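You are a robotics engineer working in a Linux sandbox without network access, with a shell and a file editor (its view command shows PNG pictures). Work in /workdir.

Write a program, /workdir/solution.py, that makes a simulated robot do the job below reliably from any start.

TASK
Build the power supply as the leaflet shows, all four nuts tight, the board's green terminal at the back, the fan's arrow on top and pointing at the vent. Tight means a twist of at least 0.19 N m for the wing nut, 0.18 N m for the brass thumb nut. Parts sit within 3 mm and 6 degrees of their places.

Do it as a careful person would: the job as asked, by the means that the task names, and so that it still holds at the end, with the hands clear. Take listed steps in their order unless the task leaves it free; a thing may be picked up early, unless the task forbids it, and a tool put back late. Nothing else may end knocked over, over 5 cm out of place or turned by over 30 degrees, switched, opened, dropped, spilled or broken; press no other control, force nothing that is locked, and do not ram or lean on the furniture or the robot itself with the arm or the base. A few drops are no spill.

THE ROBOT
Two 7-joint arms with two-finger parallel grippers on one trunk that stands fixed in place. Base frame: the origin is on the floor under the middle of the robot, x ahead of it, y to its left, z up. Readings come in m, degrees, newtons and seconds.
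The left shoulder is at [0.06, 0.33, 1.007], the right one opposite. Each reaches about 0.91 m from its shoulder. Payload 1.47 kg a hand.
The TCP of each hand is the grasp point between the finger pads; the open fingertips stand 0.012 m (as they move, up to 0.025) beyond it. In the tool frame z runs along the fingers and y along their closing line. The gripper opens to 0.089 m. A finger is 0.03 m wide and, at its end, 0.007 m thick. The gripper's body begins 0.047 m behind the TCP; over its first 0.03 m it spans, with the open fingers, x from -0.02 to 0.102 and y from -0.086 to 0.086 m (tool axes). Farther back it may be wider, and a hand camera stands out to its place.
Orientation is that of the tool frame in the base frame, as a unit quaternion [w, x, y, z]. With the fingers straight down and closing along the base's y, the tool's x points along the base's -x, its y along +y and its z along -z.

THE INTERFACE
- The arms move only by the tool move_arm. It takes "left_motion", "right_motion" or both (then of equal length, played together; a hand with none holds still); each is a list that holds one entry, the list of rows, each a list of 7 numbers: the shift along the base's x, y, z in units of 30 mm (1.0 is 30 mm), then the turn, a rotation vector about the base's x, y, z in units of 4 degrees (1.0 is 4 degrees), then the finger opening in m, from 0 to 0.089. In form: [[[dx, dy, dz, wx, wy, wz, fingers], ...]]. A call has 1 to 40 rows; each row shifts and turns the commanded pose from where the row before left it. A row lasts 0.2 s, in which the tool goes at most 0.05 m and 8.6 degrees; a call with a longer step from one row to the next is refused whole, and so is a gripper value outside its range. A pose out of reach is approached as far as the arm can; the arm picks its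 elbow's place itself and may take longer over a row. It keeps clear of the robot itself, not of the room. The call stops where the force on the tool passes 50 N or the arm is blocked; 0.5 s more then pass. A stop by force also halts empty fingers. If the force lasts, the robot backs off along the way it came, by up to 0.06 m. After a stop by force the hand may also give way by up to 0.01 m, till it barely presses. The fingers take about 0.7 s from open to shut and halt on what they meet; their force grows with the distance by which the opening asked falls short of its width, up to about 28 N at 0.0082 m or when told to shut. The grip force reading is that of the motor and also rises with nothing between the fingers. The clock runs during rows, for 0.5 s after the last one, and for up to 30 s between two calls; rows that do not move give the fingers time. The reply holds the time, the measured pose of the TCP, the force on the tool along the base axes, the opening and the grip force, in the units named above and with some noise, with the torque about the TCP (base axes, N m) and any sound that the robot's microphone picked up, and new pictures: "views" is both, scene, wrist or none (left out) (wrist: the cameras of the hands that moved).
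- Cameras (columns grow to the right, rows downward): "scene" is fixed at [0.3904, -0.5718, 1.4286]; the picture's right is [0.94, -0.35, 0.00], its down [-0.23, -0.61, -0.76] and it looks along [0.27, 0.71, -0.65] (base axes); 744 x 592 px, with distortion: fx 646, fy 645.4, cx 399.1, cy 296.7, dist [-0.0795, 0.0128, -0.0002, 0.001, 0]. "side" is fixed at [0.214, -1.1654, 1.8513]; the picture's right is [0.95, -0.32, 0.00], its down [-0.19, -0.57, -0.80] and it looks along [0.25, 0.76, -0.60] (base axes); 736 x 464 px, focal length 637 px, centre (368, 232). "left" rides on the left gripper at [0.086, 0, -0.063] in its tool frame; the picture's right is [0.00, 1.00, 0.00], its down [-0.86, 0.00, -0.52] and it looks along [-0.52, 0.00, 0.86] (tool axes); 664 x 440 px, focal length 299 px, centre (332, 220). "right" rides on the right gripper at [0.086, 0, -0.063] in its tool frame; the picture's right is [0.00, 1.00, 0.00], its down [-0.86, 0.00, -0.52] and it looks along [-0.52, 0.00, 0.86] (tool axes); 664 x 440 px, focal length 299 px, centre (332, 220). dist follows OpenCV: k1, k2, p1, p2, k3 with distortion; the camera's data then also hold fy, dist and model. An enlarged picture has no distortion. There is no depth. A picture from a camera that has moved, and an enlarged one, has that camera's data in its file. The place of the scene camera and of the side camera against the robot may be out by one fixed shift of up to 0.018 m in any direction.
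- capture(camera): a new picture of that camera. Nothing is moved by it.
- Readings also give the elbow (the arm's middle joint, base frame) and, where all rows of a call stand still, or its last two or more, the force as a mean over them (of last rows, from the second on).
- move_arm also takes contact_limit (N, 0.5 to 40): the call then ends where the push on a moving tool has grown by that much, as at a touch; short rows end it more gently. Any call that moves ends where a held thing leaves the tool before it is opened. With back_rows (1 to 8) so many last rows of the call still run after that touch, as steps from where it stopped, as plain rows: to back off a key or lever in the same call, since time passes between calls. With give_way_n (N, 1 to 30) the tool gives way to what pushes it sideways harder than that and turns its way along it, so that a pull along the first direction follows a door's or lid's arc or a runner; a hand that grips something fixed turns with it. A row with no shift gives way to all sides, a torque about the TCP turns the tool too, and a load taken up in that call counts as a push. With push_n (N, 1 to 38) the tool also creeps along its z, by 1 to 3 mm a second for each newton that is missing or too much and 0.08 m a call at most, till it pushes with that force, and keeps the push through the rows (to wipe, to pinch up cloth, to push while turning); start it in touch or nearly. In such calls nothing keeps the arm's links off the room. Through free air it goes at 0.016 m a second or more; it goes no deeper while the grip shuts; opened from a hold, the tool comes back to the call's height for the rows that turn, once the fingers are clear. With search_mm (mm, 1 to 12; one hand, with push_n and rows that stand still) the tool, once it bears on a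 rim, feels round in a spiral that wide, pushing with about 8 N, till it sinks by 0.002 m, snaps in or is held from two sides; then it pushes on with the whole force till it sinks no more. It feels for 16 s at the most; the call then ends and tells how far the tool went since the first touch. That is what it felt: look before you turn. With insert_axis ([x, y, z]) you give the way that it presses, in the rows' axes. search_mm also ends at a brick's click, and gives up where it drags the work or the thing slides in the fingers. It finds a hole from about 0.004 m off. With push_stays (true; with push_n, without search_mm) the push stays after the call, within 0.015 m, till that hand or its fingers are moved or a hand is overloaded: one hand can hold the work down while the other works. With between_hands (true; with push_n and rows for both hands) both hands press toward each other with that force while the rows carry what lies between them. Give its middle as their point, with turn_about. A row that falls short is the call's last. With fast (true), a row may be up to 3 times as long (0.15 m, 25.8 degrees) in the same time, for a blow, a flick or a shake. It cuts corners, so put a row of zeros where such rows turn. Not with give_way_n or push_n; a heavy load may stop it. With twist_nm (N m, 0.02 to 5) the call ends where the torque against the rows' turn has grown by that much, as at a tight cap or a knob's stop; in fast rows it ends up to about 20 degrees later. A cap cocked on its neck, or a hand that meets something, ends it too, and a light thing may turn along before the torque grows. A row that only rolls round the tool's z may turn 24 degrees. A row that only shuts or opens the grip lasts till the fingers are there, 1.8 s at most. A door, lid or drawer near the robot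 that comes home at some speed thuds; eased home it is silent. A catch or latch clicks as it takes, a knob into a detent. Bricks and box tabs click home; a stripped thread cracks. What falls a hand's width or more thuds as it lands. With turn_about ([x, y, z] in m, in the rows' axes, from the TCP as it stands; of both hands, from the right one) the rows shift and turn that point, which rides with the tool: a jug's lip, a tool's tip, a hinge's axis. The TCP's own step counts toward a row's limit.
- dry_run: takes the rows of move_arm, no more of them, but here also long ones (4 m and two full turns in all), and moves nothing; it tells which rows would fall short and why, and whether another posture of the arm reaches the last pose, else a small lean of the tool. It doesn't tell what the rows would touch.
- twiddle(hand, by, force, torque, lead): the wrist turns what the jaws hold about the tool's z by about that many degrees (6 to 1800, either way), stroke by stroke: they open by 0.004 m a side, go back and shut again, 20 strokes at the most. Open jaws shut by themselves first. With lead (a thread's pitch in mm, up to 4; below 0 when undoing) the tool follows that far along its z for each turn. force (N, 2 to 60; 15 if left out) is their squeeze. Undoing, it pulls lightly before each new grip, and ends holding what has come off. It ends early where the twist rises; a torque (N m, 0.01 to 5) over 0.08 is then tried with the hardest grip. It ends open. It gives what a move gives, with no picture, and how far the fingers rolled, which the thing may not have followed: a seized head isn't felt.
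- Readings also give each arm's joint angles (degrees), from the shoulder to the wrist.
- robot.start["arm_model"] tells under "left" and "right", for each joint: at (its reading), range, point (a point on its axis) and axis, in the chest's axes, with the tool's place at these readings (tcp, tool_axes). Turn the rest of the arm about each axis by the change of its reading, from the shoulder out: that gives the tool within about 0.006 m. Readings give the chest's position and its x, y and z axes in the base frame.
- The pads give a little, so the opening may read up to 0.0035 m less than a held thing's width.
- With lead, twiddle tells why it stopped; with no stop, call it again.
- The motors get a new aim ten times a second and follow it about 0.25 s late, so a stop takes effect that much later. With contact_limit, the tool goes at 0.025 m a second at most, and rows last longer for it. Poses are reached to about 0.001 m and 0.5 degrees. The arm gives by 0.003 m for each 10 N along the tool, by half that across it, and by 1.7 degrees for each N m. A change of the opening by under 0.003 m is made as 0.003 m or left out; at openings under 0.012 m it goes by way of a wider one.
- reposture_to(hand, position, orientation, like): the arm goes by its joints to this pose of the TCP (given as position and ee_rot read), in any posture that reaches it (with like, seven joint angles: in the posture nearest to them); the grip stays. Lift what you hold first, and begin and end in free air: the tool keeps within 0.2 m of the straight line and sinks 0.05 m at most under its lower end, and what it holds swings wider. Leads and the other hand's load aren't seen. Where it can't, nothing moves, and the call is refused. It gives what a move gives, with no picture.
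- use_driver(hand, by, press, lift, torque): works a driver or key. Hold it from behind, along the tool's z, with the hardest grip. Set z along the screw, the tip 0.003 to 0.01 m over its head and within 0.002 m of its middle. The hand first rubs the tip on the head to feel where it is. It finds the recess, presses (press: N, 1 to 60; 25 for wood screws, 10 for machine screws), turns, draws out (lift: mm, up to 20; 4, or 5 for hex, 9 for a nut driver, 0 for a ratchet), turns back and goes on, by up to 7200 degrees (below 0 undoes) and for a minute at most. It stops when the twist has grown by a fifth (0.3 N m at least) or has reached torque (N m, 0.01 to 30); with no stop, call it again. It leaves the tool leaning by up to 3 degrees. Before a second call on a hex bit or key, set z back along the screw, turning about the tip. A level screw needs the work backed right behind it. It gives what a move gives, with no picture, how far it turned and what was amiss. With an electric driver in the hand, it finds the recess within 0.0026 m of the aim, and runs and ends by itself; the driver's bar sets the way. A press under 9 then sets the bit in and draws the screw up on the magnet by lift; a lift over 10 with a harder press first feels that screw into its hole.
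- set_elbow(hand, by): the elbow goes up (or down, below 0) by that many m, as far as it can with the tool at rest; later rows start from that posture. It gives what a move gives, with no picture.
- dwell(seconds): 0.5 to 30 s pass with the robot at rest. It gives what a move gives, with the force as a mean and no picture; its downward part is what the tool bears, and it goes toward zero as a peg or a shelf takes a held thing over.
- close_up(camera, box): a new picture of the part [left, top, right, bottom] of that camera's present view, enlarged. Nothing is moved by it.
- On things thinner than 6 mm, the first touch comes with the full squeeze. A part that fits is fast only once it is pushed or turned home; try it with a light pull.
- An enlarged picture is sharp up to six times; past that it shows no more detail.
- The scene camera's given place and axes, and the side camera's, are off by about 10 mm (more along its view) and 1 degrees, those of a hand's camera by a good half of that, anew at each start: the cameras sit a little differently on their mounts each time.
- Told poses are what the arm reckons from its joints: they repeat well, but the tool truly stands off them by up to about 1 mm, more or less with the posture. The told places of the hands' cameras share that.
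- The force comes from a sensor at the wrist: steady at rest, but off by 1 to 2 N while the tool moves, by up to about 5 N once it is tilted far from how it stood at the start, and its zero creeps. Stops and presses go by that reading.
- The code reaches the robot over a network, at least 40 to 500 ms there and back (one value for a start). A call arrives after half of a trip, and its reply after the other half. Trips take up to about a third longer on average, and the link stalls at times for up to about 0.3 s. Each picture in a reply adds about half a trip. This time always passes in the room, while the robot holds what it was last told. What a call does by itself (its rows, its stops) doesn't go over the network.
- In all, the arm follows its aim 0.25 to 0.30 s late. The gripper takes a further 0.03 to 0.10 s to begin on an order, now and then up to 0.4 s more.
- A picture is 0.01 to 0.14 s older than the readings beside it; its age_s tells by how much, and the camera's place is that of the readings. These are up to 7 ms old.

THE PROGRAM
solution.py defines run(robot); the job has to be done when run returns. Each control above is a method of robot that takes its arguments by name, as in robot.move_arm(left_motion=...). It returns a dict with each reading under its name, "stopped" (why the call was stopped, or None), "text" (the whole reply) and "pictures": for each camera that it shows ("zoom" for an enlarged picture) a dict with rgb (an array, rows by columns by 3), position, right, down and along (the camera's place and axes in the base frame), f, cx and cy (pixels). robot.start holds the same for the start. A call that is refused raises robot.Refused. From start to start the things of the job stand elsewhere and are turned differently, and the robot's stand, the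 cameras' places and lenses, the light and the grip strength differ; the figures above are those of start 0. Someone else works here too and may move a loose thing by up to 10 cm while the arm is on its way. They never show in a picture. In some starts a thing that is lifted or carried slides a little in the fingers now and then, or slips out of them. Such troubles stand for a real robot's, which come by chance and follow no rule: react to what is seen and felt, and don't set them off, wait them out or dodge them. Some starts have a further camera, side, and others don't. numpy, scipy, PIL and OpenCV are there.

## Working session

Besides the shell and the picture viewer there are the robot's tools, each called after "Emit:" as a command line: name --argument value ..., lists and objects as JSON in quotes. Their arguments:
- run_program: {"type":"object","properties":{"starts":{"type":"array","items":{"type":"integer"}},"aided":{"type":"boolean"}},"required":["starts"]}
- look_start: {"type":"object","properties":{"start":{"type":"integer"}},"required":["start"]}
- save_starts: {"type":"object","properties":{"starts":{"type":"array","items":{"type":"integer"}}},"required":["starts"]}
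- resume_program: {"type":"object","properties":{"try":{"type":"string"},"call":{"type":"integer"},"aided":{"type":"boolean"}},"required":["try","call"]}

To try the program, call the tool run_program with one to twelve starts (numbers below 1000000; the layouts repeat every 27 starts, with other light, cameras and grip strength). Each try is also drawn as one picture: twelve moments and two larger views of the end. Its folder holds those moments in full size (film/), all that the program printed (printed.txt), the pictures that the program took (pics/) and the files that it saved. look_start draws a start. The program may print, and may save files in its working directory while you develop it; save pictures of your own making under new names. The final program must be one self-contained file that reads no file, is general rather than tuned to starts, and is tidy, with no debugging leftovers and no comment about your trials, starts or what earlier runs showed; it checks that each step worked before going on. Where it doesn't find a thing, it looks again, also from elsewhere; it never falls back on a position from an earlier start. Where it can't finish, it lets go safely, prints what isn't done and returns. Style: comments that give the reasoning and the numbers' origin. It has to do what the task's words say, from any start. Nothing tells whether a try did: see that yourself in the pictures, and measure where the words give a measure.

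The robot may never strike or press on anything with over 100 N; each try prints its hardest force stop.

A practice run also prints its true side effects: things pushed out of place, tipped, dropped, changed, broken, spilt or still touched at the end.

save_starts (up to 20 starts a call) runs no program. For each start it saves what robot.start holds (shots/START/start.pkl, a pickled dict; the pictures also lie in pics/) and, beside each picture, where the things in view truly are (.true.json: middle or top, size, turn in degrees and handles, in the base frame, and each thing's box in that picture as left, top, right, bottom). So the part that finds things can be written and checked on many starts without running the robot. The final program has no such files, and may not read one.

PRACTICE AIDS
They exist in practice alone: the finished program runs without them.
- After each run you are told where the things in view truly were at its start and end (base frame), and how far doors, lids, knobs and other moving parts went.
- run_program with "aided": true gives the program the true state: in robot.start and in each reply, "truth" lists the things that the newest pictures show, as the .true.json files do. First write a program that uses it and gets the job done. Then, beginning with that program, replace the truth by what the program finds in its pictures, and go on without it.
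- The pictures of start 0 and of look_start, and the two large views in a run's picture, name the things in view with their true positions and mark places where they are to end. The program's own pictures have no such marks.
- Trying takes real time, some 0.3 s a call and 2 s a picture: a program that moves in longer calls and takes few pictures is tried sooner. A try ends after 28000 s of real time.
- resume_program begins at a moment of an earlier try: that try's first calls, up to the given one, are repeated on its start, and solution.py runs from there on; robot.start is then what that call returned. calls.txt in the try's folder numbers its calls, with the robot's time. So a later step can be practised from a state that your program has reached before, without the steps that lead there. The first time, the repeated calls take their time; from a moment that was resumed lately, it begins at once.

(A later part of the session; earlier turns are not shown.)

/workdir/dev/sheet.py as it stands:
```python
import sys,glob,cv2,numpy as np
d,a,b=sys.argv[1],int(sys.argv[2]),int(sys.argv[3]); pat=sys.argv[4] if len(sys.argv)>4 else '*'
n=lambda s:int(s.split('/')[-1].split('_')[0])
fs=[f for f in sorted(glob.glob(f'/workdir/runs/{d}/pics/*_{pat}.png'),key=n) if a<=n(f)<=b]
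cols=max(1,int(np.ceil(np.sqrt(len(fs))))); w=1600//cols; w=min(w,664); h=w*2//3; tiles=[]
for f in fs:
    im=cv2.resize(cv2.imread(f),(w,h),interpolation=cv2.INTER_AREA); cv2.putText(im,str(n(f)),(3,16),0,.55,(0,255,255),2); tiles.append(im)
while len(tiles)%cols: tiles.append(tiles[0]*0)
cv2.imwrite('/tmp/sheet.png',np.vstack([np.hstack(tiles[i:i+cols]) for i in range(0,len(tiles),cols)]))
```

View /tmp/sheet.png

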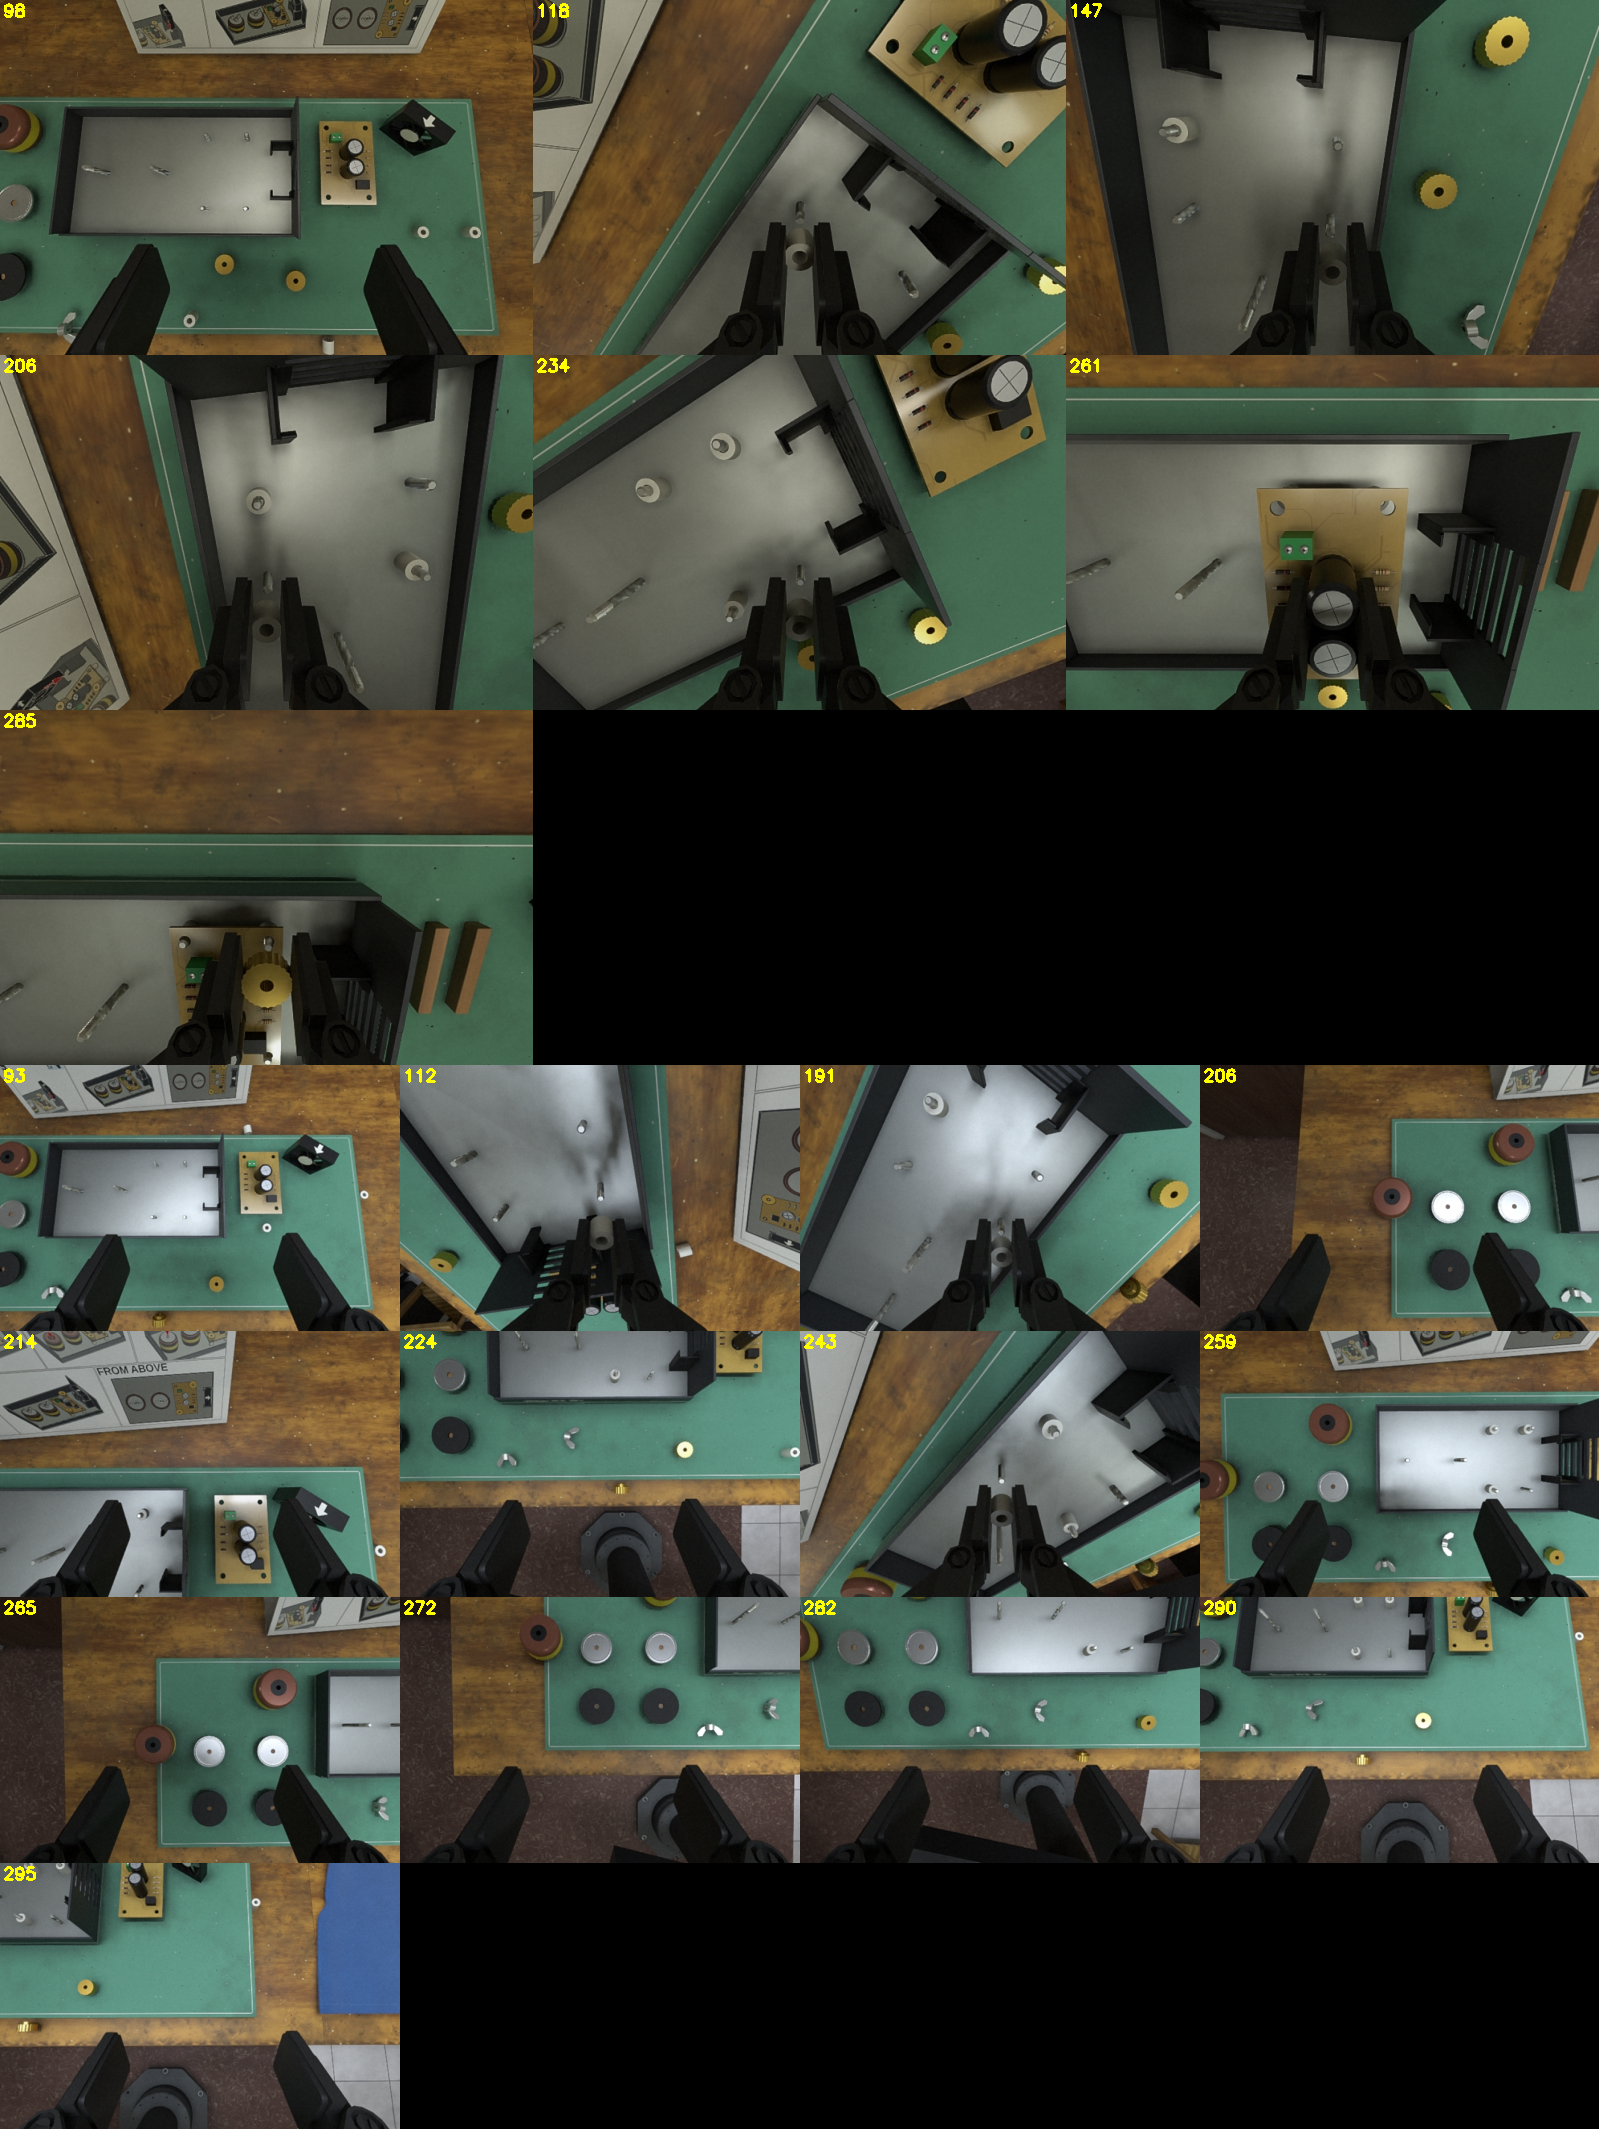

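```bash
cd /workdir && python dev/sheet.py 024_start1006 12 112 && sed -n 60,271p src/f_bench.py
```

```text
    fan.certain = np.diff(np.sort(votes))[-1] > 12
    return fan.certain


def grip_seen(view, kind, expected):
    """The pose of a held part in the tool frame, as the picture shows it; None if it doesn't."""
    view = view.riding()
    # The jaws fix it along their closing line. It may have slid between them or, less likely, swung.
    starts = [frame((x, 0, z)) @ expected for z in (0, 4, 8, -4) for x in (0, -4, 4)]
    trials = [Part(kind, pose, (1.5, 0.4, 1), (1, 1.5, 1.5)) for pose in starts]
    trials += [Part(kind, turned_about((0, 0, 18), (0, swing, 0)) @ pose, (3, 0.5, 3), (4, 10, 4))
               for pose in starts[:4] for swing in (-25, -8, 8, 25)]
    for i, part in enumerate(trials):
        fit([part], [(part, view)], (3, 1.5, 0.8, 0.4))
        length = part.rate(view)
        part.evidence = (part.share - 0.25 - 0.03 * (i > 0) - 0.06 * (i >= len(starts))) * length
    best = max((part for part in trials if part.share >= trials[0].share), key=lambda part: part.evidence)
    log('grip', kind.name, trials.index(best), best.share, trials[0].share, placed(best.pose, kind.shape.middle) - placed(expected, kind.shape.middle), turn_of(best.pose @ inv(expected)))  #DEV
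    snap(view, [best], f'grip {best.share:.2f}')  #DEV
    return best.pose if best.share > 0.4 else None


class Bench:
    """What is known of the bench. Its frame is the one that the chassis had at first."""

    def __init__(self, chassis):
        self.chassis, self.pose, self.leaflet = chassis, chassis.pose, []
        self.loose, self.fitted, self.pedestals = [], [], []
        # The present step's mishaps: the kind and last place of each part gone from sight, and the failed pinches.
        self.lost, self.misses = [], []

    def point(self, x, y, z=0):
        return placed(self.pose, (x, y, z))

    def seat(self, spot):
        return self.chassis.pose @ frame(spot)

    def bodies(self, without=None):
        return [body for body in (self.chassis, *self.fitted, *self.loose) if body is not without]

    def screens(self, without=None):
        return [(body.shape, body.pose) for body in self.bodies(without) + self.leaflet]

    def relief(self, bodies, fixtures=True):
        solids = [placed(self.pose, MAT), placed(self.chassis.pose, TRAY)]
        solids += [placed(body.pose, solid) for body in bodies for solid in body.shape.solids]
        if fixtures:
            # The sloping leaflet is mapped as a flight of steps.
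            solids += self.pedestals + [placed(sheet.pose, box((-215, 215), (0.577 * z - 12, 300), (z,)))
                                        for sheet in self.leaflet for z in range(10, 270, 10)]
        return Relief(self.pose, solids)

    def fit_chassis(self, views, near):
        """The chassis as the views show it within a few millimetres of this pose."""
        level, trials = frame((*near[:2, 3], FLOOR_Z), azimuth(near[:, 0]) * Z), []
        # A wall's edges lie 3 mm apart and can be mistaken for each other, so start from all round.
        for rise, aside in itertools.product((0, 2, -2), (0, *ring(2, 0, corners=4))):
            trial = Estimate(level, (2, 2, 0.8), (0.1, 0.1, 0.3), CHASSIS)
            trial.pose = frame(rise * Z + aside) @ level
            fit([trial], [(trial, view) for view in views], (2, 1.2, 0.7))
            if any(norm(other.pose - trial.pose) < 0.15 for other in trials):
                continue
            # Its shadow can pass for a wall, so the bright edges of the studs and fitted parts have an equal vote.
            motion, votes = trial.pose @ inv(self.chassis.pose), np.array([12.0, 30.0])
            for body, view in itertools.product((self.chassis, *self.fitted), views):
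                if match := view.match(Estimate(motion @ body.pose, 0, 0, body.shape), 0.6):
                    weights = match.weights * ~match.black
                    votes += weights @ match.confirmed, weights.sum()
            trial.share = agreement(trial, views)[0]
            trial.merit = trial.share + 1.2 * votes[0] / votes[1] + 0.02 * (not trials)
            trial.detail = votes[0] / votes[1]  #DEV
            trials.append(trial)
        return max(trials, key=lambda trial: trial.merit)

    def follow_chassis(self, views):
        """Moves the chassis, with all that is fitted, to where these views (the first a wide one) show it.

        That takes out the arm's error in this posture, and the chassis also slides under a push of some 6 N.
        Returns the motion, or None if the views don't show the chassis.
        """
        known = self.chassis.pose
        best = self.fit_chassis(views, known)
        if best.share < 0.6:
            poses = [known @ frame(turn=yaw * Z) for yaw in range(-21, 22, 3)]
            for _, pose in slide(CHASSIS, poses, views[0], 110)[:3]:
                rough = Estimate(pose, (4, 4, 0.3), (0.04, 0.04, 1), CHASSIS)
                fit([rough], [(rough, view) for view in views], (8, 4, 2))
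                best = max(best, self.fit_chassis(views, rough.pose), key=lambda trial: trial.merit)
        log('chassis', best.share, pv(inv(known) @ best.pose), best.detail)  #DEV
        snap(views[0], [best], f'chassis {best.share:.2f}') if best.share < 0.7 else None  #DEV
        if best.share < 0.45:
            return None
        motion = best.pose @ inv(known)
        for body in (self.chassis, *self.fitted):
            body.pose = motion @ body.pose
        return motion

    def oddities(self, view, large):
        """A grid of points on the bench, and how much the colours round each suggest a large or a small part."""
        grid = placed(self.pose, np.mgrid[-510:490:2, -243:230:2, :1].T[0])
        ground = self.relief([], fixtures=False).height(grid)
        grid[..., 2] = ground + 3
        pixels = view.project(grid)[0].astype(np.float32)
        colours = np.log(cv2.remap(cv2.GaussianBlur(np.float32(view.rgb), (3, 3), 0), pixels, None, 1) + 8)
        # Shadows change the shade much and the hue little.
        shade = colours.mean(-1, keepdims=True)
        looks = (colours - shade) / 0.25 + shade / 1.2
        clear = view.inside(pixels) & (cv2.remap(self.covered(view, large), pixels, None, cv2.INTER_NEAREST) == 0)
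        usual = np.zeros_like(looks)
        for level in np.unique(ground[clear]):
            usual[ground == level] = np.median(looks[clear & (ground == level)], axis=0)
        if large:
            odd = np.clip(norm(looks - usual, axis=-1) - 0.5, 0, 1)
        else:
            # The mat's edges and lines run along the grid, so they blend in with their row or with their column.
            looks[~clear] = usual[~clear]
            near = [np.median([np.roll(looks, step, axis) for step in range(-20, 21, 4)], axis=0) for axis in (0, 1)]
            odd = np.clip(norm(looks - near, axis=-1).min(0) - 0.15, 0, 1)
        return grid, cv2.GaussianBlur(odd * clear, (0, 0), 8 if large else 2.5)

    def covered(self, view, large):
        """The pixels taken up by the fingers and by things that are known; a pedestal may bear a large part."""
        mask = np.zeros(view.rgb.shape[:2], np.uint8)
        solids = [placed(pose, solid) for shape, pose in view.screens[:1] + self.screens() for solid in shape.solids]
        for corners in solids + self.pedestals * (not large):
            cv2.fillConvexPoly(mask, cv2.convexHull(view.project(corners)[0].clip(-9e3, 9e3).astype(np.int32)), 1)
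        return cv2.dilate(mask, np.ones((9, 9)))

    @staticmethod
    def trials(view, point, kind, span, ground, anyhow):
        """The likeliest ways for a part of this kind to lie near the point: in one of its rests, or anyhow."""
        round_about = ring(kind.shape.radius + span / 2, 0)
        heights = ground.height(point + round_about)
        low, high = heights.min(), np.percentile(heights, 85)
        attitudes = kind.all_round(kind.rests, 15)
        # On level ground only its place and yaw are free; at a step it may also be tipped downhill.
        level = dict(shift=(4, 4, 0.5), turn=(0.7, 0.7, 15))
        ways = [(z, raised, attitudes, level) for z in {low, high}
                for raised in {0, kind.pedestal if z < MAT_Z + 1 else 0}]
        if high > low:
            axis = np.cross((heights - heights.mean()) @ round_about, Z)
            tipped = [frame(turn=axis / norm(axis) * tip) @ attitude for tip in (17, 34) for attitude in attitudes]
            ways.append((low, 0, tipped, dict(foot=low)))
        if anyhow:
            # It may have landed on top of anything level nearby, or lean against it.
            across = np.arange(-1, 1, 7 / (kind.shape.radius + span)) * (kind.shape.radius + span)
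            tops, counts = np.unique(ground.height(point + box(across, across, (0,))).round(), return_counts=True)
            ways = [(z, 0, attitudes, level) for z in tops[counts > 8]]
            foot = float(ground.height(point, -4))
            rests = itertools.product(range(18, 180, 18), range(0, 360 // (kind.fold or 360), 20))
            ways.append((foot, 0, kind.all_round(rests, 20), dict(foot=foot)))
        for z, raised, attitudes, traits in ways:
            spot = view.on_level(view.project(point)[0], z + raised + 3) - 3 * Z
            found = slide(kind.shape, [standing(kind.shape, attitude, spot) for attitude in attitudes], view, span)
            yield from (Part(kind, pose, raised=raised, **traits) for _, pose in found[:min(2 + len(found) // 12, 40)])

    def recognise(self, view, point, kinds, span, guesses=(), anyhow=False):
        """The part, of one of these kinds, that best explains the picture near the point; None if none does."""
        ground = self.relief([self.chassis, *self.fitted], fixtures=False)
        trials = [*guesses] + [part for kind in kinds for part in self.trials(view, point, kind, span, ground, anyhow)]
        for count, reaches in ((None, (2.5, 1.2)), (5, (1.5, 0.8, 0.4))):
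            trials = [part for part in trials
                      if not any(other.kind is part.kind and part.meets(other) for other in self.fitted)][:count]
            for part in trials:
                # One picture tells distance poorly, so move the part along its line of sight till it rests.
                ray = part.middle - view.camera[:3, 3]
                part.prior = part.pose = frame(ray / abs(ray[2]) * np.clip(ground.gap(part), -15, 15)) @ part.pose
                fit([part], [(part, view)], reaches)
                length = part.rate(view)
                # Chance confirms about a third of any outline; what is confirmed beyond that is evidence.
                doubt = 0.33 + 0.02 * abs(ground.gap(part))
                # A disc's pressed rim looks just like the edge of one that lies lower, without a pedestal.
                doubt -= 0.1 * (part.kind is DISC and part.raised > 0)
                if part.foot is not None:
                    # A tipped pose can be bent to fit anything, so it has to do better and reach the lower ground.
                    doubt += 0.04 + 0.02 * abs(placed(part.pose, part.shape.points)[:, 2].min() - part.foot)
                part.evidence = (part.share - doubt) * length
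            trials.sort(key=lambda part: -part.evidence)
        self.last_trials = trials  #DEV
        best = trials[0] if trials and trials[0].share > 0.5 else None
        # What is half hidden is easily taken for something else.
        if not best or view.shows(best.shape.points, best.shape, best.pose).mean() < 0.55:
            return None
        # A part that is seen just where it is known to lie needs less proof.
        needed = 0.7 if any(norm(guess.middle - best.middle) < 2 for guess in guesses) else 1.4
        return best if best.evidence > needed * best.shape.radius and weakest_agreement(best, view) > 0.44 else None

    def add(self, part):
        """Notes a loose part, unless something better known is in that place. Returns whether it was noted."""
        rivals = [other for other in self.loose if part.meets(other)]
        if any(other.kind is not part.kind and other.evidence > part.evidence for other in rivals):
            return False
        self.loose = [other for other in self.loose if other not in rivals] + [part]
        if part.raised:
            # The pedestal stays behind as an obstacle. It is hidden under the part, so a little smaller.
            plate = placed(part.pose, part.shape.solids[0] * (0.8, 0.8, 0))
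            self.pedestals = [other for other in self.pedestals if norm(other.mean(0) - plate.mean(0)) > 15]
            self.pedestals.append(np.vstack([plate, plate - part.raised * Z]))
        return True

    def forget(self, part):
        """Strikes a loose part off, noting where to look for it first."""
        self.loose = [other for other in self.loose if other is not part]
        self.lost.append((part.kind, part.middle))

    def missing(self, kind):
        """How many of the kit's parts of this kind are not accounted for."""
        return KIT[kind] - sum(part.kind is kind for part in self.loose + self.fitted)

    def doubtful(self):
        """The loose parts whose outline may be a chance pattern, the worst first."""
        return sorted((part for part in self.loose if part.share < 0.76), key=lambda part: part.share)
```

View /tmp/sheet.png

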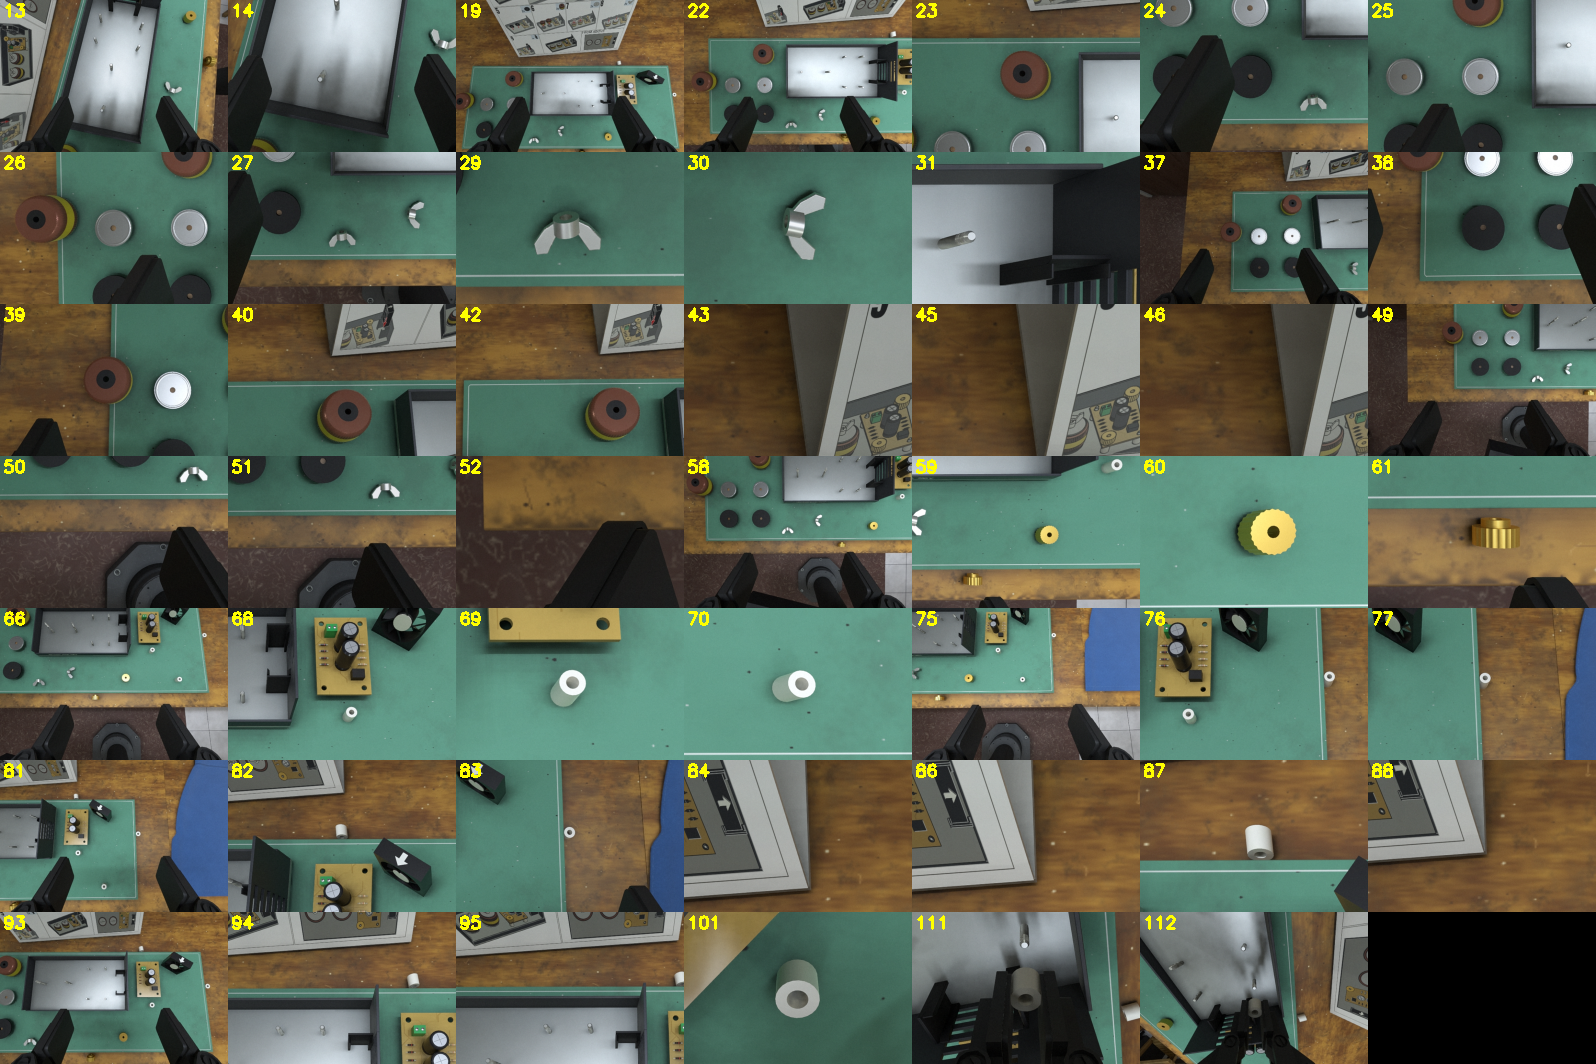

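```bash
cd /workdir && python dev/sheet.py 024_start1006 113 345 && cat src/g_plan.py
```

```text
# ---------------------------------------------------------------------------
# Planning: which arm takes a part how, and where it must be set down in between.
# ---------------------------------------------------------------------------

GAP = 5  # between each pad and the part while the fingers pass it
FIRST_TURN = 30  # by which a nut is started before the fingers leave it
OVERRUN = 30  # by which a stroke may go on to tighten a wing nut, which can't be taken anew at just any angle
SIGHT = np.array([-0.7, 0, 0.7])  # from the camera to the fingertips, in the tool frame


@functools.cache
def hand_points(width, opening):
    """Points round the space that the fingertips sweep as they shut, and points round the rest of the hand."""
    rim = [(x, 0) for x in np.linspace(-13.3, 13.3, 6)] + [(x, up) for x in (-15.8, 15.8) for up in range(3, 41, 6)]
    rib = [(0, 11)] + [(x, up) for x in (-7.8, 7.8) for up in range(11, 45, 6)]
    layers = [(rim, width, 0), (rib, opening, 14)]
    layers += [(rim, apart, 7) for apart in np.linspace(width, opening, 2 + int(opening - width) // 12)]
    tips = [(x, apart / 2 + out, fingertip(apart) - up) for outline, apart, out in layers for x, up in outline]
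    rest = Shape(HAND.solids + fingers(opening).solids[3::4], step=20).points
    return np.vstack([tips, np.multiply(tips, (1, -1, 1))]), rest[np.unique(rest // 14, True, axis=0)[1]]


def strain(arm, tools, looking=True):
    """How awkward each pose of the tool is; infinite if the arm cannot take it or its camera would see too little."""
    costs = np.full(len(tools), np.inf)
    tilt, slant = np.degrees(np.arccos(np.clip(-tools[:, 2, 2], -1, 1))), np.degrees(abs(tools[:, 2, 1]))
    oblique = np.degrees(np.arccos(-tools[:, 2, :3] @ SIGHT)) * looking
    spare = arm.spare_reach(tools)
    index = np.flatnonzero((tilt < 72) & (slant < 27) & (oblique < 66) & (spare > 12))
    if len(index):
        spin = arm.lean_and_spin(tools[index])[1]
        # Poses that differ by a few millimetres only are equally sound, so one stands in for them.
        _, first, twin = np.unique(tools[index, :3, :3].round(2), True, True, axis=0)
        sound = arm.solve(tools[index[first]])[1][twin.ravel()] & (abs(spin) < 155)
        total = ((tilt / 45) ** 2 + (slant / 15) ** 2 + (oblique / 55) ** 2 + 10 / spare)[index] + (spin / 150) ** 2
        costs[index[sound]] = total[sound]
    return costs


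def lift_needed(relief, tools, width, opening, margin=1):
    """By how much each pose has to be raised to keep the fingertips just clear, and the hand well clear."""
    tips, rest = hand_points(width, opening)
    return np.concatenate([np.maximum(relief.intrusion(tips, some, margin) + 0.2, relief.intrusion(rest, some, 10) + 4)
                           for some in np.array_split(tools, 1 + len(tools) // 500)])


class Stop:
    """Poses, all equally good, at which a part is taken or left; the tool may stay higher than that by give.

    spin: how far the hand has to be able to turn on from there. misses: poses of the tool that failed to take it.
    """

    def __init__(self, poses, relief, give=0.6, taking=False, final=False, cost=0.0, spin=0, gap=GAP, misses=()):
        self.poses, self.relief, self.give, self.gap = poses, relief, give, gap
        self.taking, self.final, self.cost, self.spin, self.misses = taking, final, cost, spin, misses

    def table(self, arm, grips):
        """The cost of each pose with each grip, and by how much the tool has to stay higher."""
        tools = (self.poses[:, None] @ grips.tool).reshape(-1, 4, 4)
        costs, lifts = strain(arm, tools, self.taking or self.final), np.zeros(len(tools))
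        if self.taking and norm(arm.aim[:2, 3] - self.poses[0, :2, 3]) < 90:
            # A hand that already hovers here has had a close look, so stay with it and its attitude.
            costs -= 1.5 * np.clip(1 - norm(turn_of(inv(arm.aim) @ tools), axis=1) / 40, 0, 1)
        if self.taking:
            # Only upright fingers bring their rubber down to the ground, where a loose pinch often lies.
            leaning = np.clip(abs(tools[:, 2, :2]) * (10, 30) - 1, 0, 5).sum(1)
            costs += np.tile(~grips.firm, len(self.poses)) * leaning
        for miss in self.misses:
            costs += 4 * (angle_between(miss[2, :3], tools[:, 2, :3]) < 7)
        widths = np.tile(np.ceil(grips.width), len(self.poses))
        for width in np.unique(widths[np.isfinite(costs)]):
            some, opening = np.flatnonzero(np.isfinite(costs) & (widths == width)), min(width + 2 * self.gap, OPEN)
            lifts[some] = lift_needed(self.relief, tools[some], width, opening)
            costs[some] += np.where(lifts[some] > self.give, np.inf, 0.15 * np.maximum(lifts[some] + 1, 0))
            # A near miss is allowed, but room to spare is better.
            some = some[lifts[some] <= self.give]
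            wide = lift_needed(self.relief, tools[some], width, opening, 4)
            costs[some] += np.clip(wide - np.maximum(lifts[some], 0), 0, 6) / 4
        return costs.reshape(len(self.poses), -1), lifts.reshape(len(self.poses), -1).clip(0)

    def best(self, arm, grips):
        """For each grip: its least cost here, and the part's pose that gives that cost."""
        costs, lifts = self.table(arm, grips)
        costs = np.max([np.roll(costs, i, axis=0) for i in range(1 + self.spin // 15)], axis=0)
        best, each = costs.argmin(0), np.arange(len(grips))
        poses = self.poses[best]
        poses[:, 2, 3] += lifts[best, each]
        return np.where(grips.firm | (not self.final), costs[best, each] + self.cost, np.inf), poses


def best_move(arms, grips, source, targets):
    """The cheapest way to take a part at the source and leave it at one of the targets."""
    best = SimpleNamespace(cost=np.inf)
    for arm in arms:
        costs, poses = source.best(arm, grips)
        costs += grips.cost
        for target in sorted(targets, key=lambda stop: stop.cost):
            index = np.flatnonzero(costs + target.cost < best.cost)
            index = index[np.argsort(costs[index])[:1200]]
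            if len(index):
                totals, ends = target.best(arm, grips[index])
                totals += costs[index]
                if totals.min() < best.cost:
                    i, end = index[totals.argmin()], ends[totals.argmin()]
                    best = SimpleNamespace(cost=totals.min(), arm=arm, grip=grips[[i]], tool=poses[i] @ grips.tool[i],
                                           gap=source.gap, target=target, end=end)
    return best


def free_spots(bench, relief, arms):
    """Up to three places on the mat with room round them, those within easy reach of both arms first."""
    spots = placed(bench.pose, box(range(-360, 361, 15), range(-170, 81, 15), (MAT_Z - FLOOR_Z,)))
    spots[:, 2] = MAT_Z
    columns, rows = relief.cells(spots).T
    room = cv2.distanceTransform(np.uint8(relief.maps[0] < MAT_Z + 2), cv2.DIST_L2, 3)[rows, columns]
    merit = np.minimum(room, 80) - 0.1 * np.max([norm(spots - arm.shoulder, axis=1) for arm in arms], axis=0)
    merit[room < 42] = -np.inf
    for _ in range(3):
        if np.isfinite(merit.max()):
            yield (spot := spots[merit.argmax()])
            merit[norm(spots - spot, axis=1) < 150] = -np.inf


def resting_stops(arms, kind, spot, relief, rests, onward):
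    """The stops for leaving a part at the spot in one of these rests, each with the cost of going on from there."""
    for attitude in kind.all_round(rests, 30):
        taken = Stop(kind.alike(standing(kind.shape, attitude, spot)), relief, taking=True)
        # Each further move is a further chance of a mishap.
        cost = best_move(arms, kind.grips, taken, onward).cost + 2
        # Each way of letting go: toward where the part leans, by how much, from how high, and at what risk.
        ways = [(0, 0, 3, 0)]
        if attitude[2, 2] > 0.99 and kind.lean:
            for heading in (0, 180) if kind.fold else range(0, 360, 30):
                ways += [(heading, kind.lean, 3, kind.lean / 25), (heading, 1.4 * kind.lean, 7, 8)]
        for heading, lean, give, risk in ways * bool(np.isfinite(cost)):
            leaning = attitude @ frame(turn=heading * Z) @ frame(turn=(0, lean, 0)) @ frame(turn=-heading * Z)
            yield Stop(kind.alike(standing(kind.shape, leaning, spot)), relief, give, cost=cost + risk)


def plan_assembly(bench, arms, part, seat):
    """The next move that brings the part toward its seat, with the cost of the whole way."""
    kind, relief = part.kind, bench.relief(bench.bodies(without=part))
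    source = Stop(kind.alike(part.pose), relief, taking=True, misses=bench.misses)
    goal = Stop(kind.alike(seat), relief, kind.drop, final=True)
    if kind.thread:
        # A nut comes tight up to 45 degrees past the angle at which it was put on, so the hand must reach that too.
        goal = Stop(seat @ frame(kind.thread * Z) @ ALL_TURNS, relief, 0, final=True, spin=FIRST_TURN + 15)
    best = best_move(arms, kind.grips, source, [goal] if part.certain else [])
    if best.cost < 9 or all(np.isinf(source.best(arm, kind.grips)[0]).all() for arm in arms):
        return best
    # Stand it up on the mat and take it anew. One that is far from upright has to lie on its side first.
    for spot in free_spots(bench, relief, arms):
        stops = list(resting_stops(arms, kind, spot, relief, kind.rests[:1], [goal]))
        best = min(best, best_move(arms, kind.grips, source, stops), key=lambda move: move.cost)
        if np.isinf(best.cost) and not kind.reversible and (part.pose[2, 2] < -0.4 or kind is FAN):
            stops = list(resting_stops(arms, kind, spot, relief, kind.rests[1:3], stops))
            best = best_move(arms, kind.grips, source, stops)
        if np.isfinite(best.cost):
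            break
    return best


def plan_clearing(bench, arms, part):
    """A move that takes the part out of a tight place by any pinch at all, and leaves it as it lies on free mat."""
    relief, attitude = bench.relief(bench.bodies(without=part)), frame(turn=turn_of(part.pose))
    closings = [inv(attitude) @ frame(turn=(0, 0, heading)) @ frame(turn=(slant, 0, 0))
                for heading in range(0, 360, 10) for slant in (-24, -12, 0, 12, 24)]
    grips = grips_of([loose_pinch(part.shape, closing, range(-15, 75, 10)) for closing in closings],
                     (-8, -4, -2, 0, 1, 2, 3, 4.5, 6.5, 9), (-15, -13, -11.5, -10, -7, 0, 7, 10, 12, 14))
    grips = np.concatenate([grips, part.kind.grips]).view(np.recarray)
    # If free mat has not helped, let it go atilt, so that it may come to lie in some other way.
    attitudes = ALL_TURNS[::2] @ attitude @ frame(turn=(0, 25 * part.cleared, 0))
    stops = [Stop(np.array([standing(part.shape, attitude, spot) for attitude in attitudes]), relief, 5, cost=rank)
             for rank, spot in enumerate(free_spots(bench, relief, arms))]
    # Failing a square pinch, the jaws come in askew and the part turns to suit them; failing that, barely open.
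    askews = ([(0, 0, 0), (0, 5, 0), (0, -5, 0)], [(12, 5, 0), (-12, 5, 0), (0, 5, 12), (0, 5, -12)],
              [(22, 0, 0), (-22, 0, 0)])
    best = SimpleNamespace(cost=np.inf)
    for rank, (gap, skews) in enumerate(itertools.product((GAP, 1.5), askews)):
        source = Stop(part.pose[None], relief, taking=True, cost=rank, gap=gap, misses=bench.misses)
        for skew in skews:
            askew = grips.copy()
            askew.tool = grips.tool @ turned_about((0, 0, 20), skew)
            best = min(best, best_move(arms, askew, source, stops), key=lambda move: move.cost)
        if best.cost < 14:
            break
    return best


def plan(bench, arms, part, seat):
    """The next move for this part: toward its seat, else out of a tight place, else a neighbour out of its way."""
    move = plan_assembly(bench, arms, part, seat)
    move.part = part
    near = [other for other in bench.loose if not other.raised and (other is part or not other.cleared)
            and norm(other.middle - part.middle) < other.shape.radius + part.shape.radius + 45]
    for other in sorted(near, key=lambda other: norm(other.middle - part.middle)):
        detour = 40 if other.cleared else 14
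        if move.cost > detour + 12:
            clearing = plan_clearing(bench, arms, other)
            clearing.part, clearing.cost = other, clearing.cost + detour
            move = min(move, clearing, key=lambda move: move.cost)
    return move if np.isfinite(move.cost) else None


def plan_strokes(bench, arms, nut, seat, last):
    """The arm, the grip and the stretch of turn that suit best for screwing a nut down, or for the last stroke."""
    kind, grips, best = nut.kind, nut.kind.keys, SimpleNamespace(cost=np.inf)
    poses = frame(seat[:3, 3], azimuth(nut.pose[:, 0]) * Z) @ inv(ALL_TURNS)
    stop = Stop(poses, bench.relief(bench.bodies(without=nut)), 0, gap=kind.sweep)
    # Short strokes take long, but far out the hand can only lean toward the nut from the arm's side.
    extras = {length: 400 / length for length in ((180, 90) if kind.fold else (240, 180, 120, 75, 45))}
    if kind.fold and last:
        # This one begins on the wings' faces, or failing that across their tips.
        extras[30] = np.tile(np.r_[-2, [np.inf] * 5, 2, [np.inf] * 5], 2)[:, None]
    for arm in arms:
        # The twist is read about the TCP, so that is best kept on the nut's axis.
        costs = stop.table(arm, grips)[0] + grips.cost + norm(grips.tool[:, :2, 3], axis=1) / 8
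        for length, extra in extras.items():
            count = (length + OVERRUN * bool(kind.fold)) // 15 + 1
            means = np.mean([np.roll(costs, -i, axis=0) for i in range(count)], axis=0) + extra
            first, i = np.unravel_index(means.argmin(), means.shape)
            if means.min() < best.cost:
                best = SimpleNamespace(cost=means.min(), arm=arm, tool=poses[first] @ grips.tool[i], length=length,
                                       angle=-15 * first % length, width=grips.width[i])
    return best if np.isfinite(best.cost) else None
```

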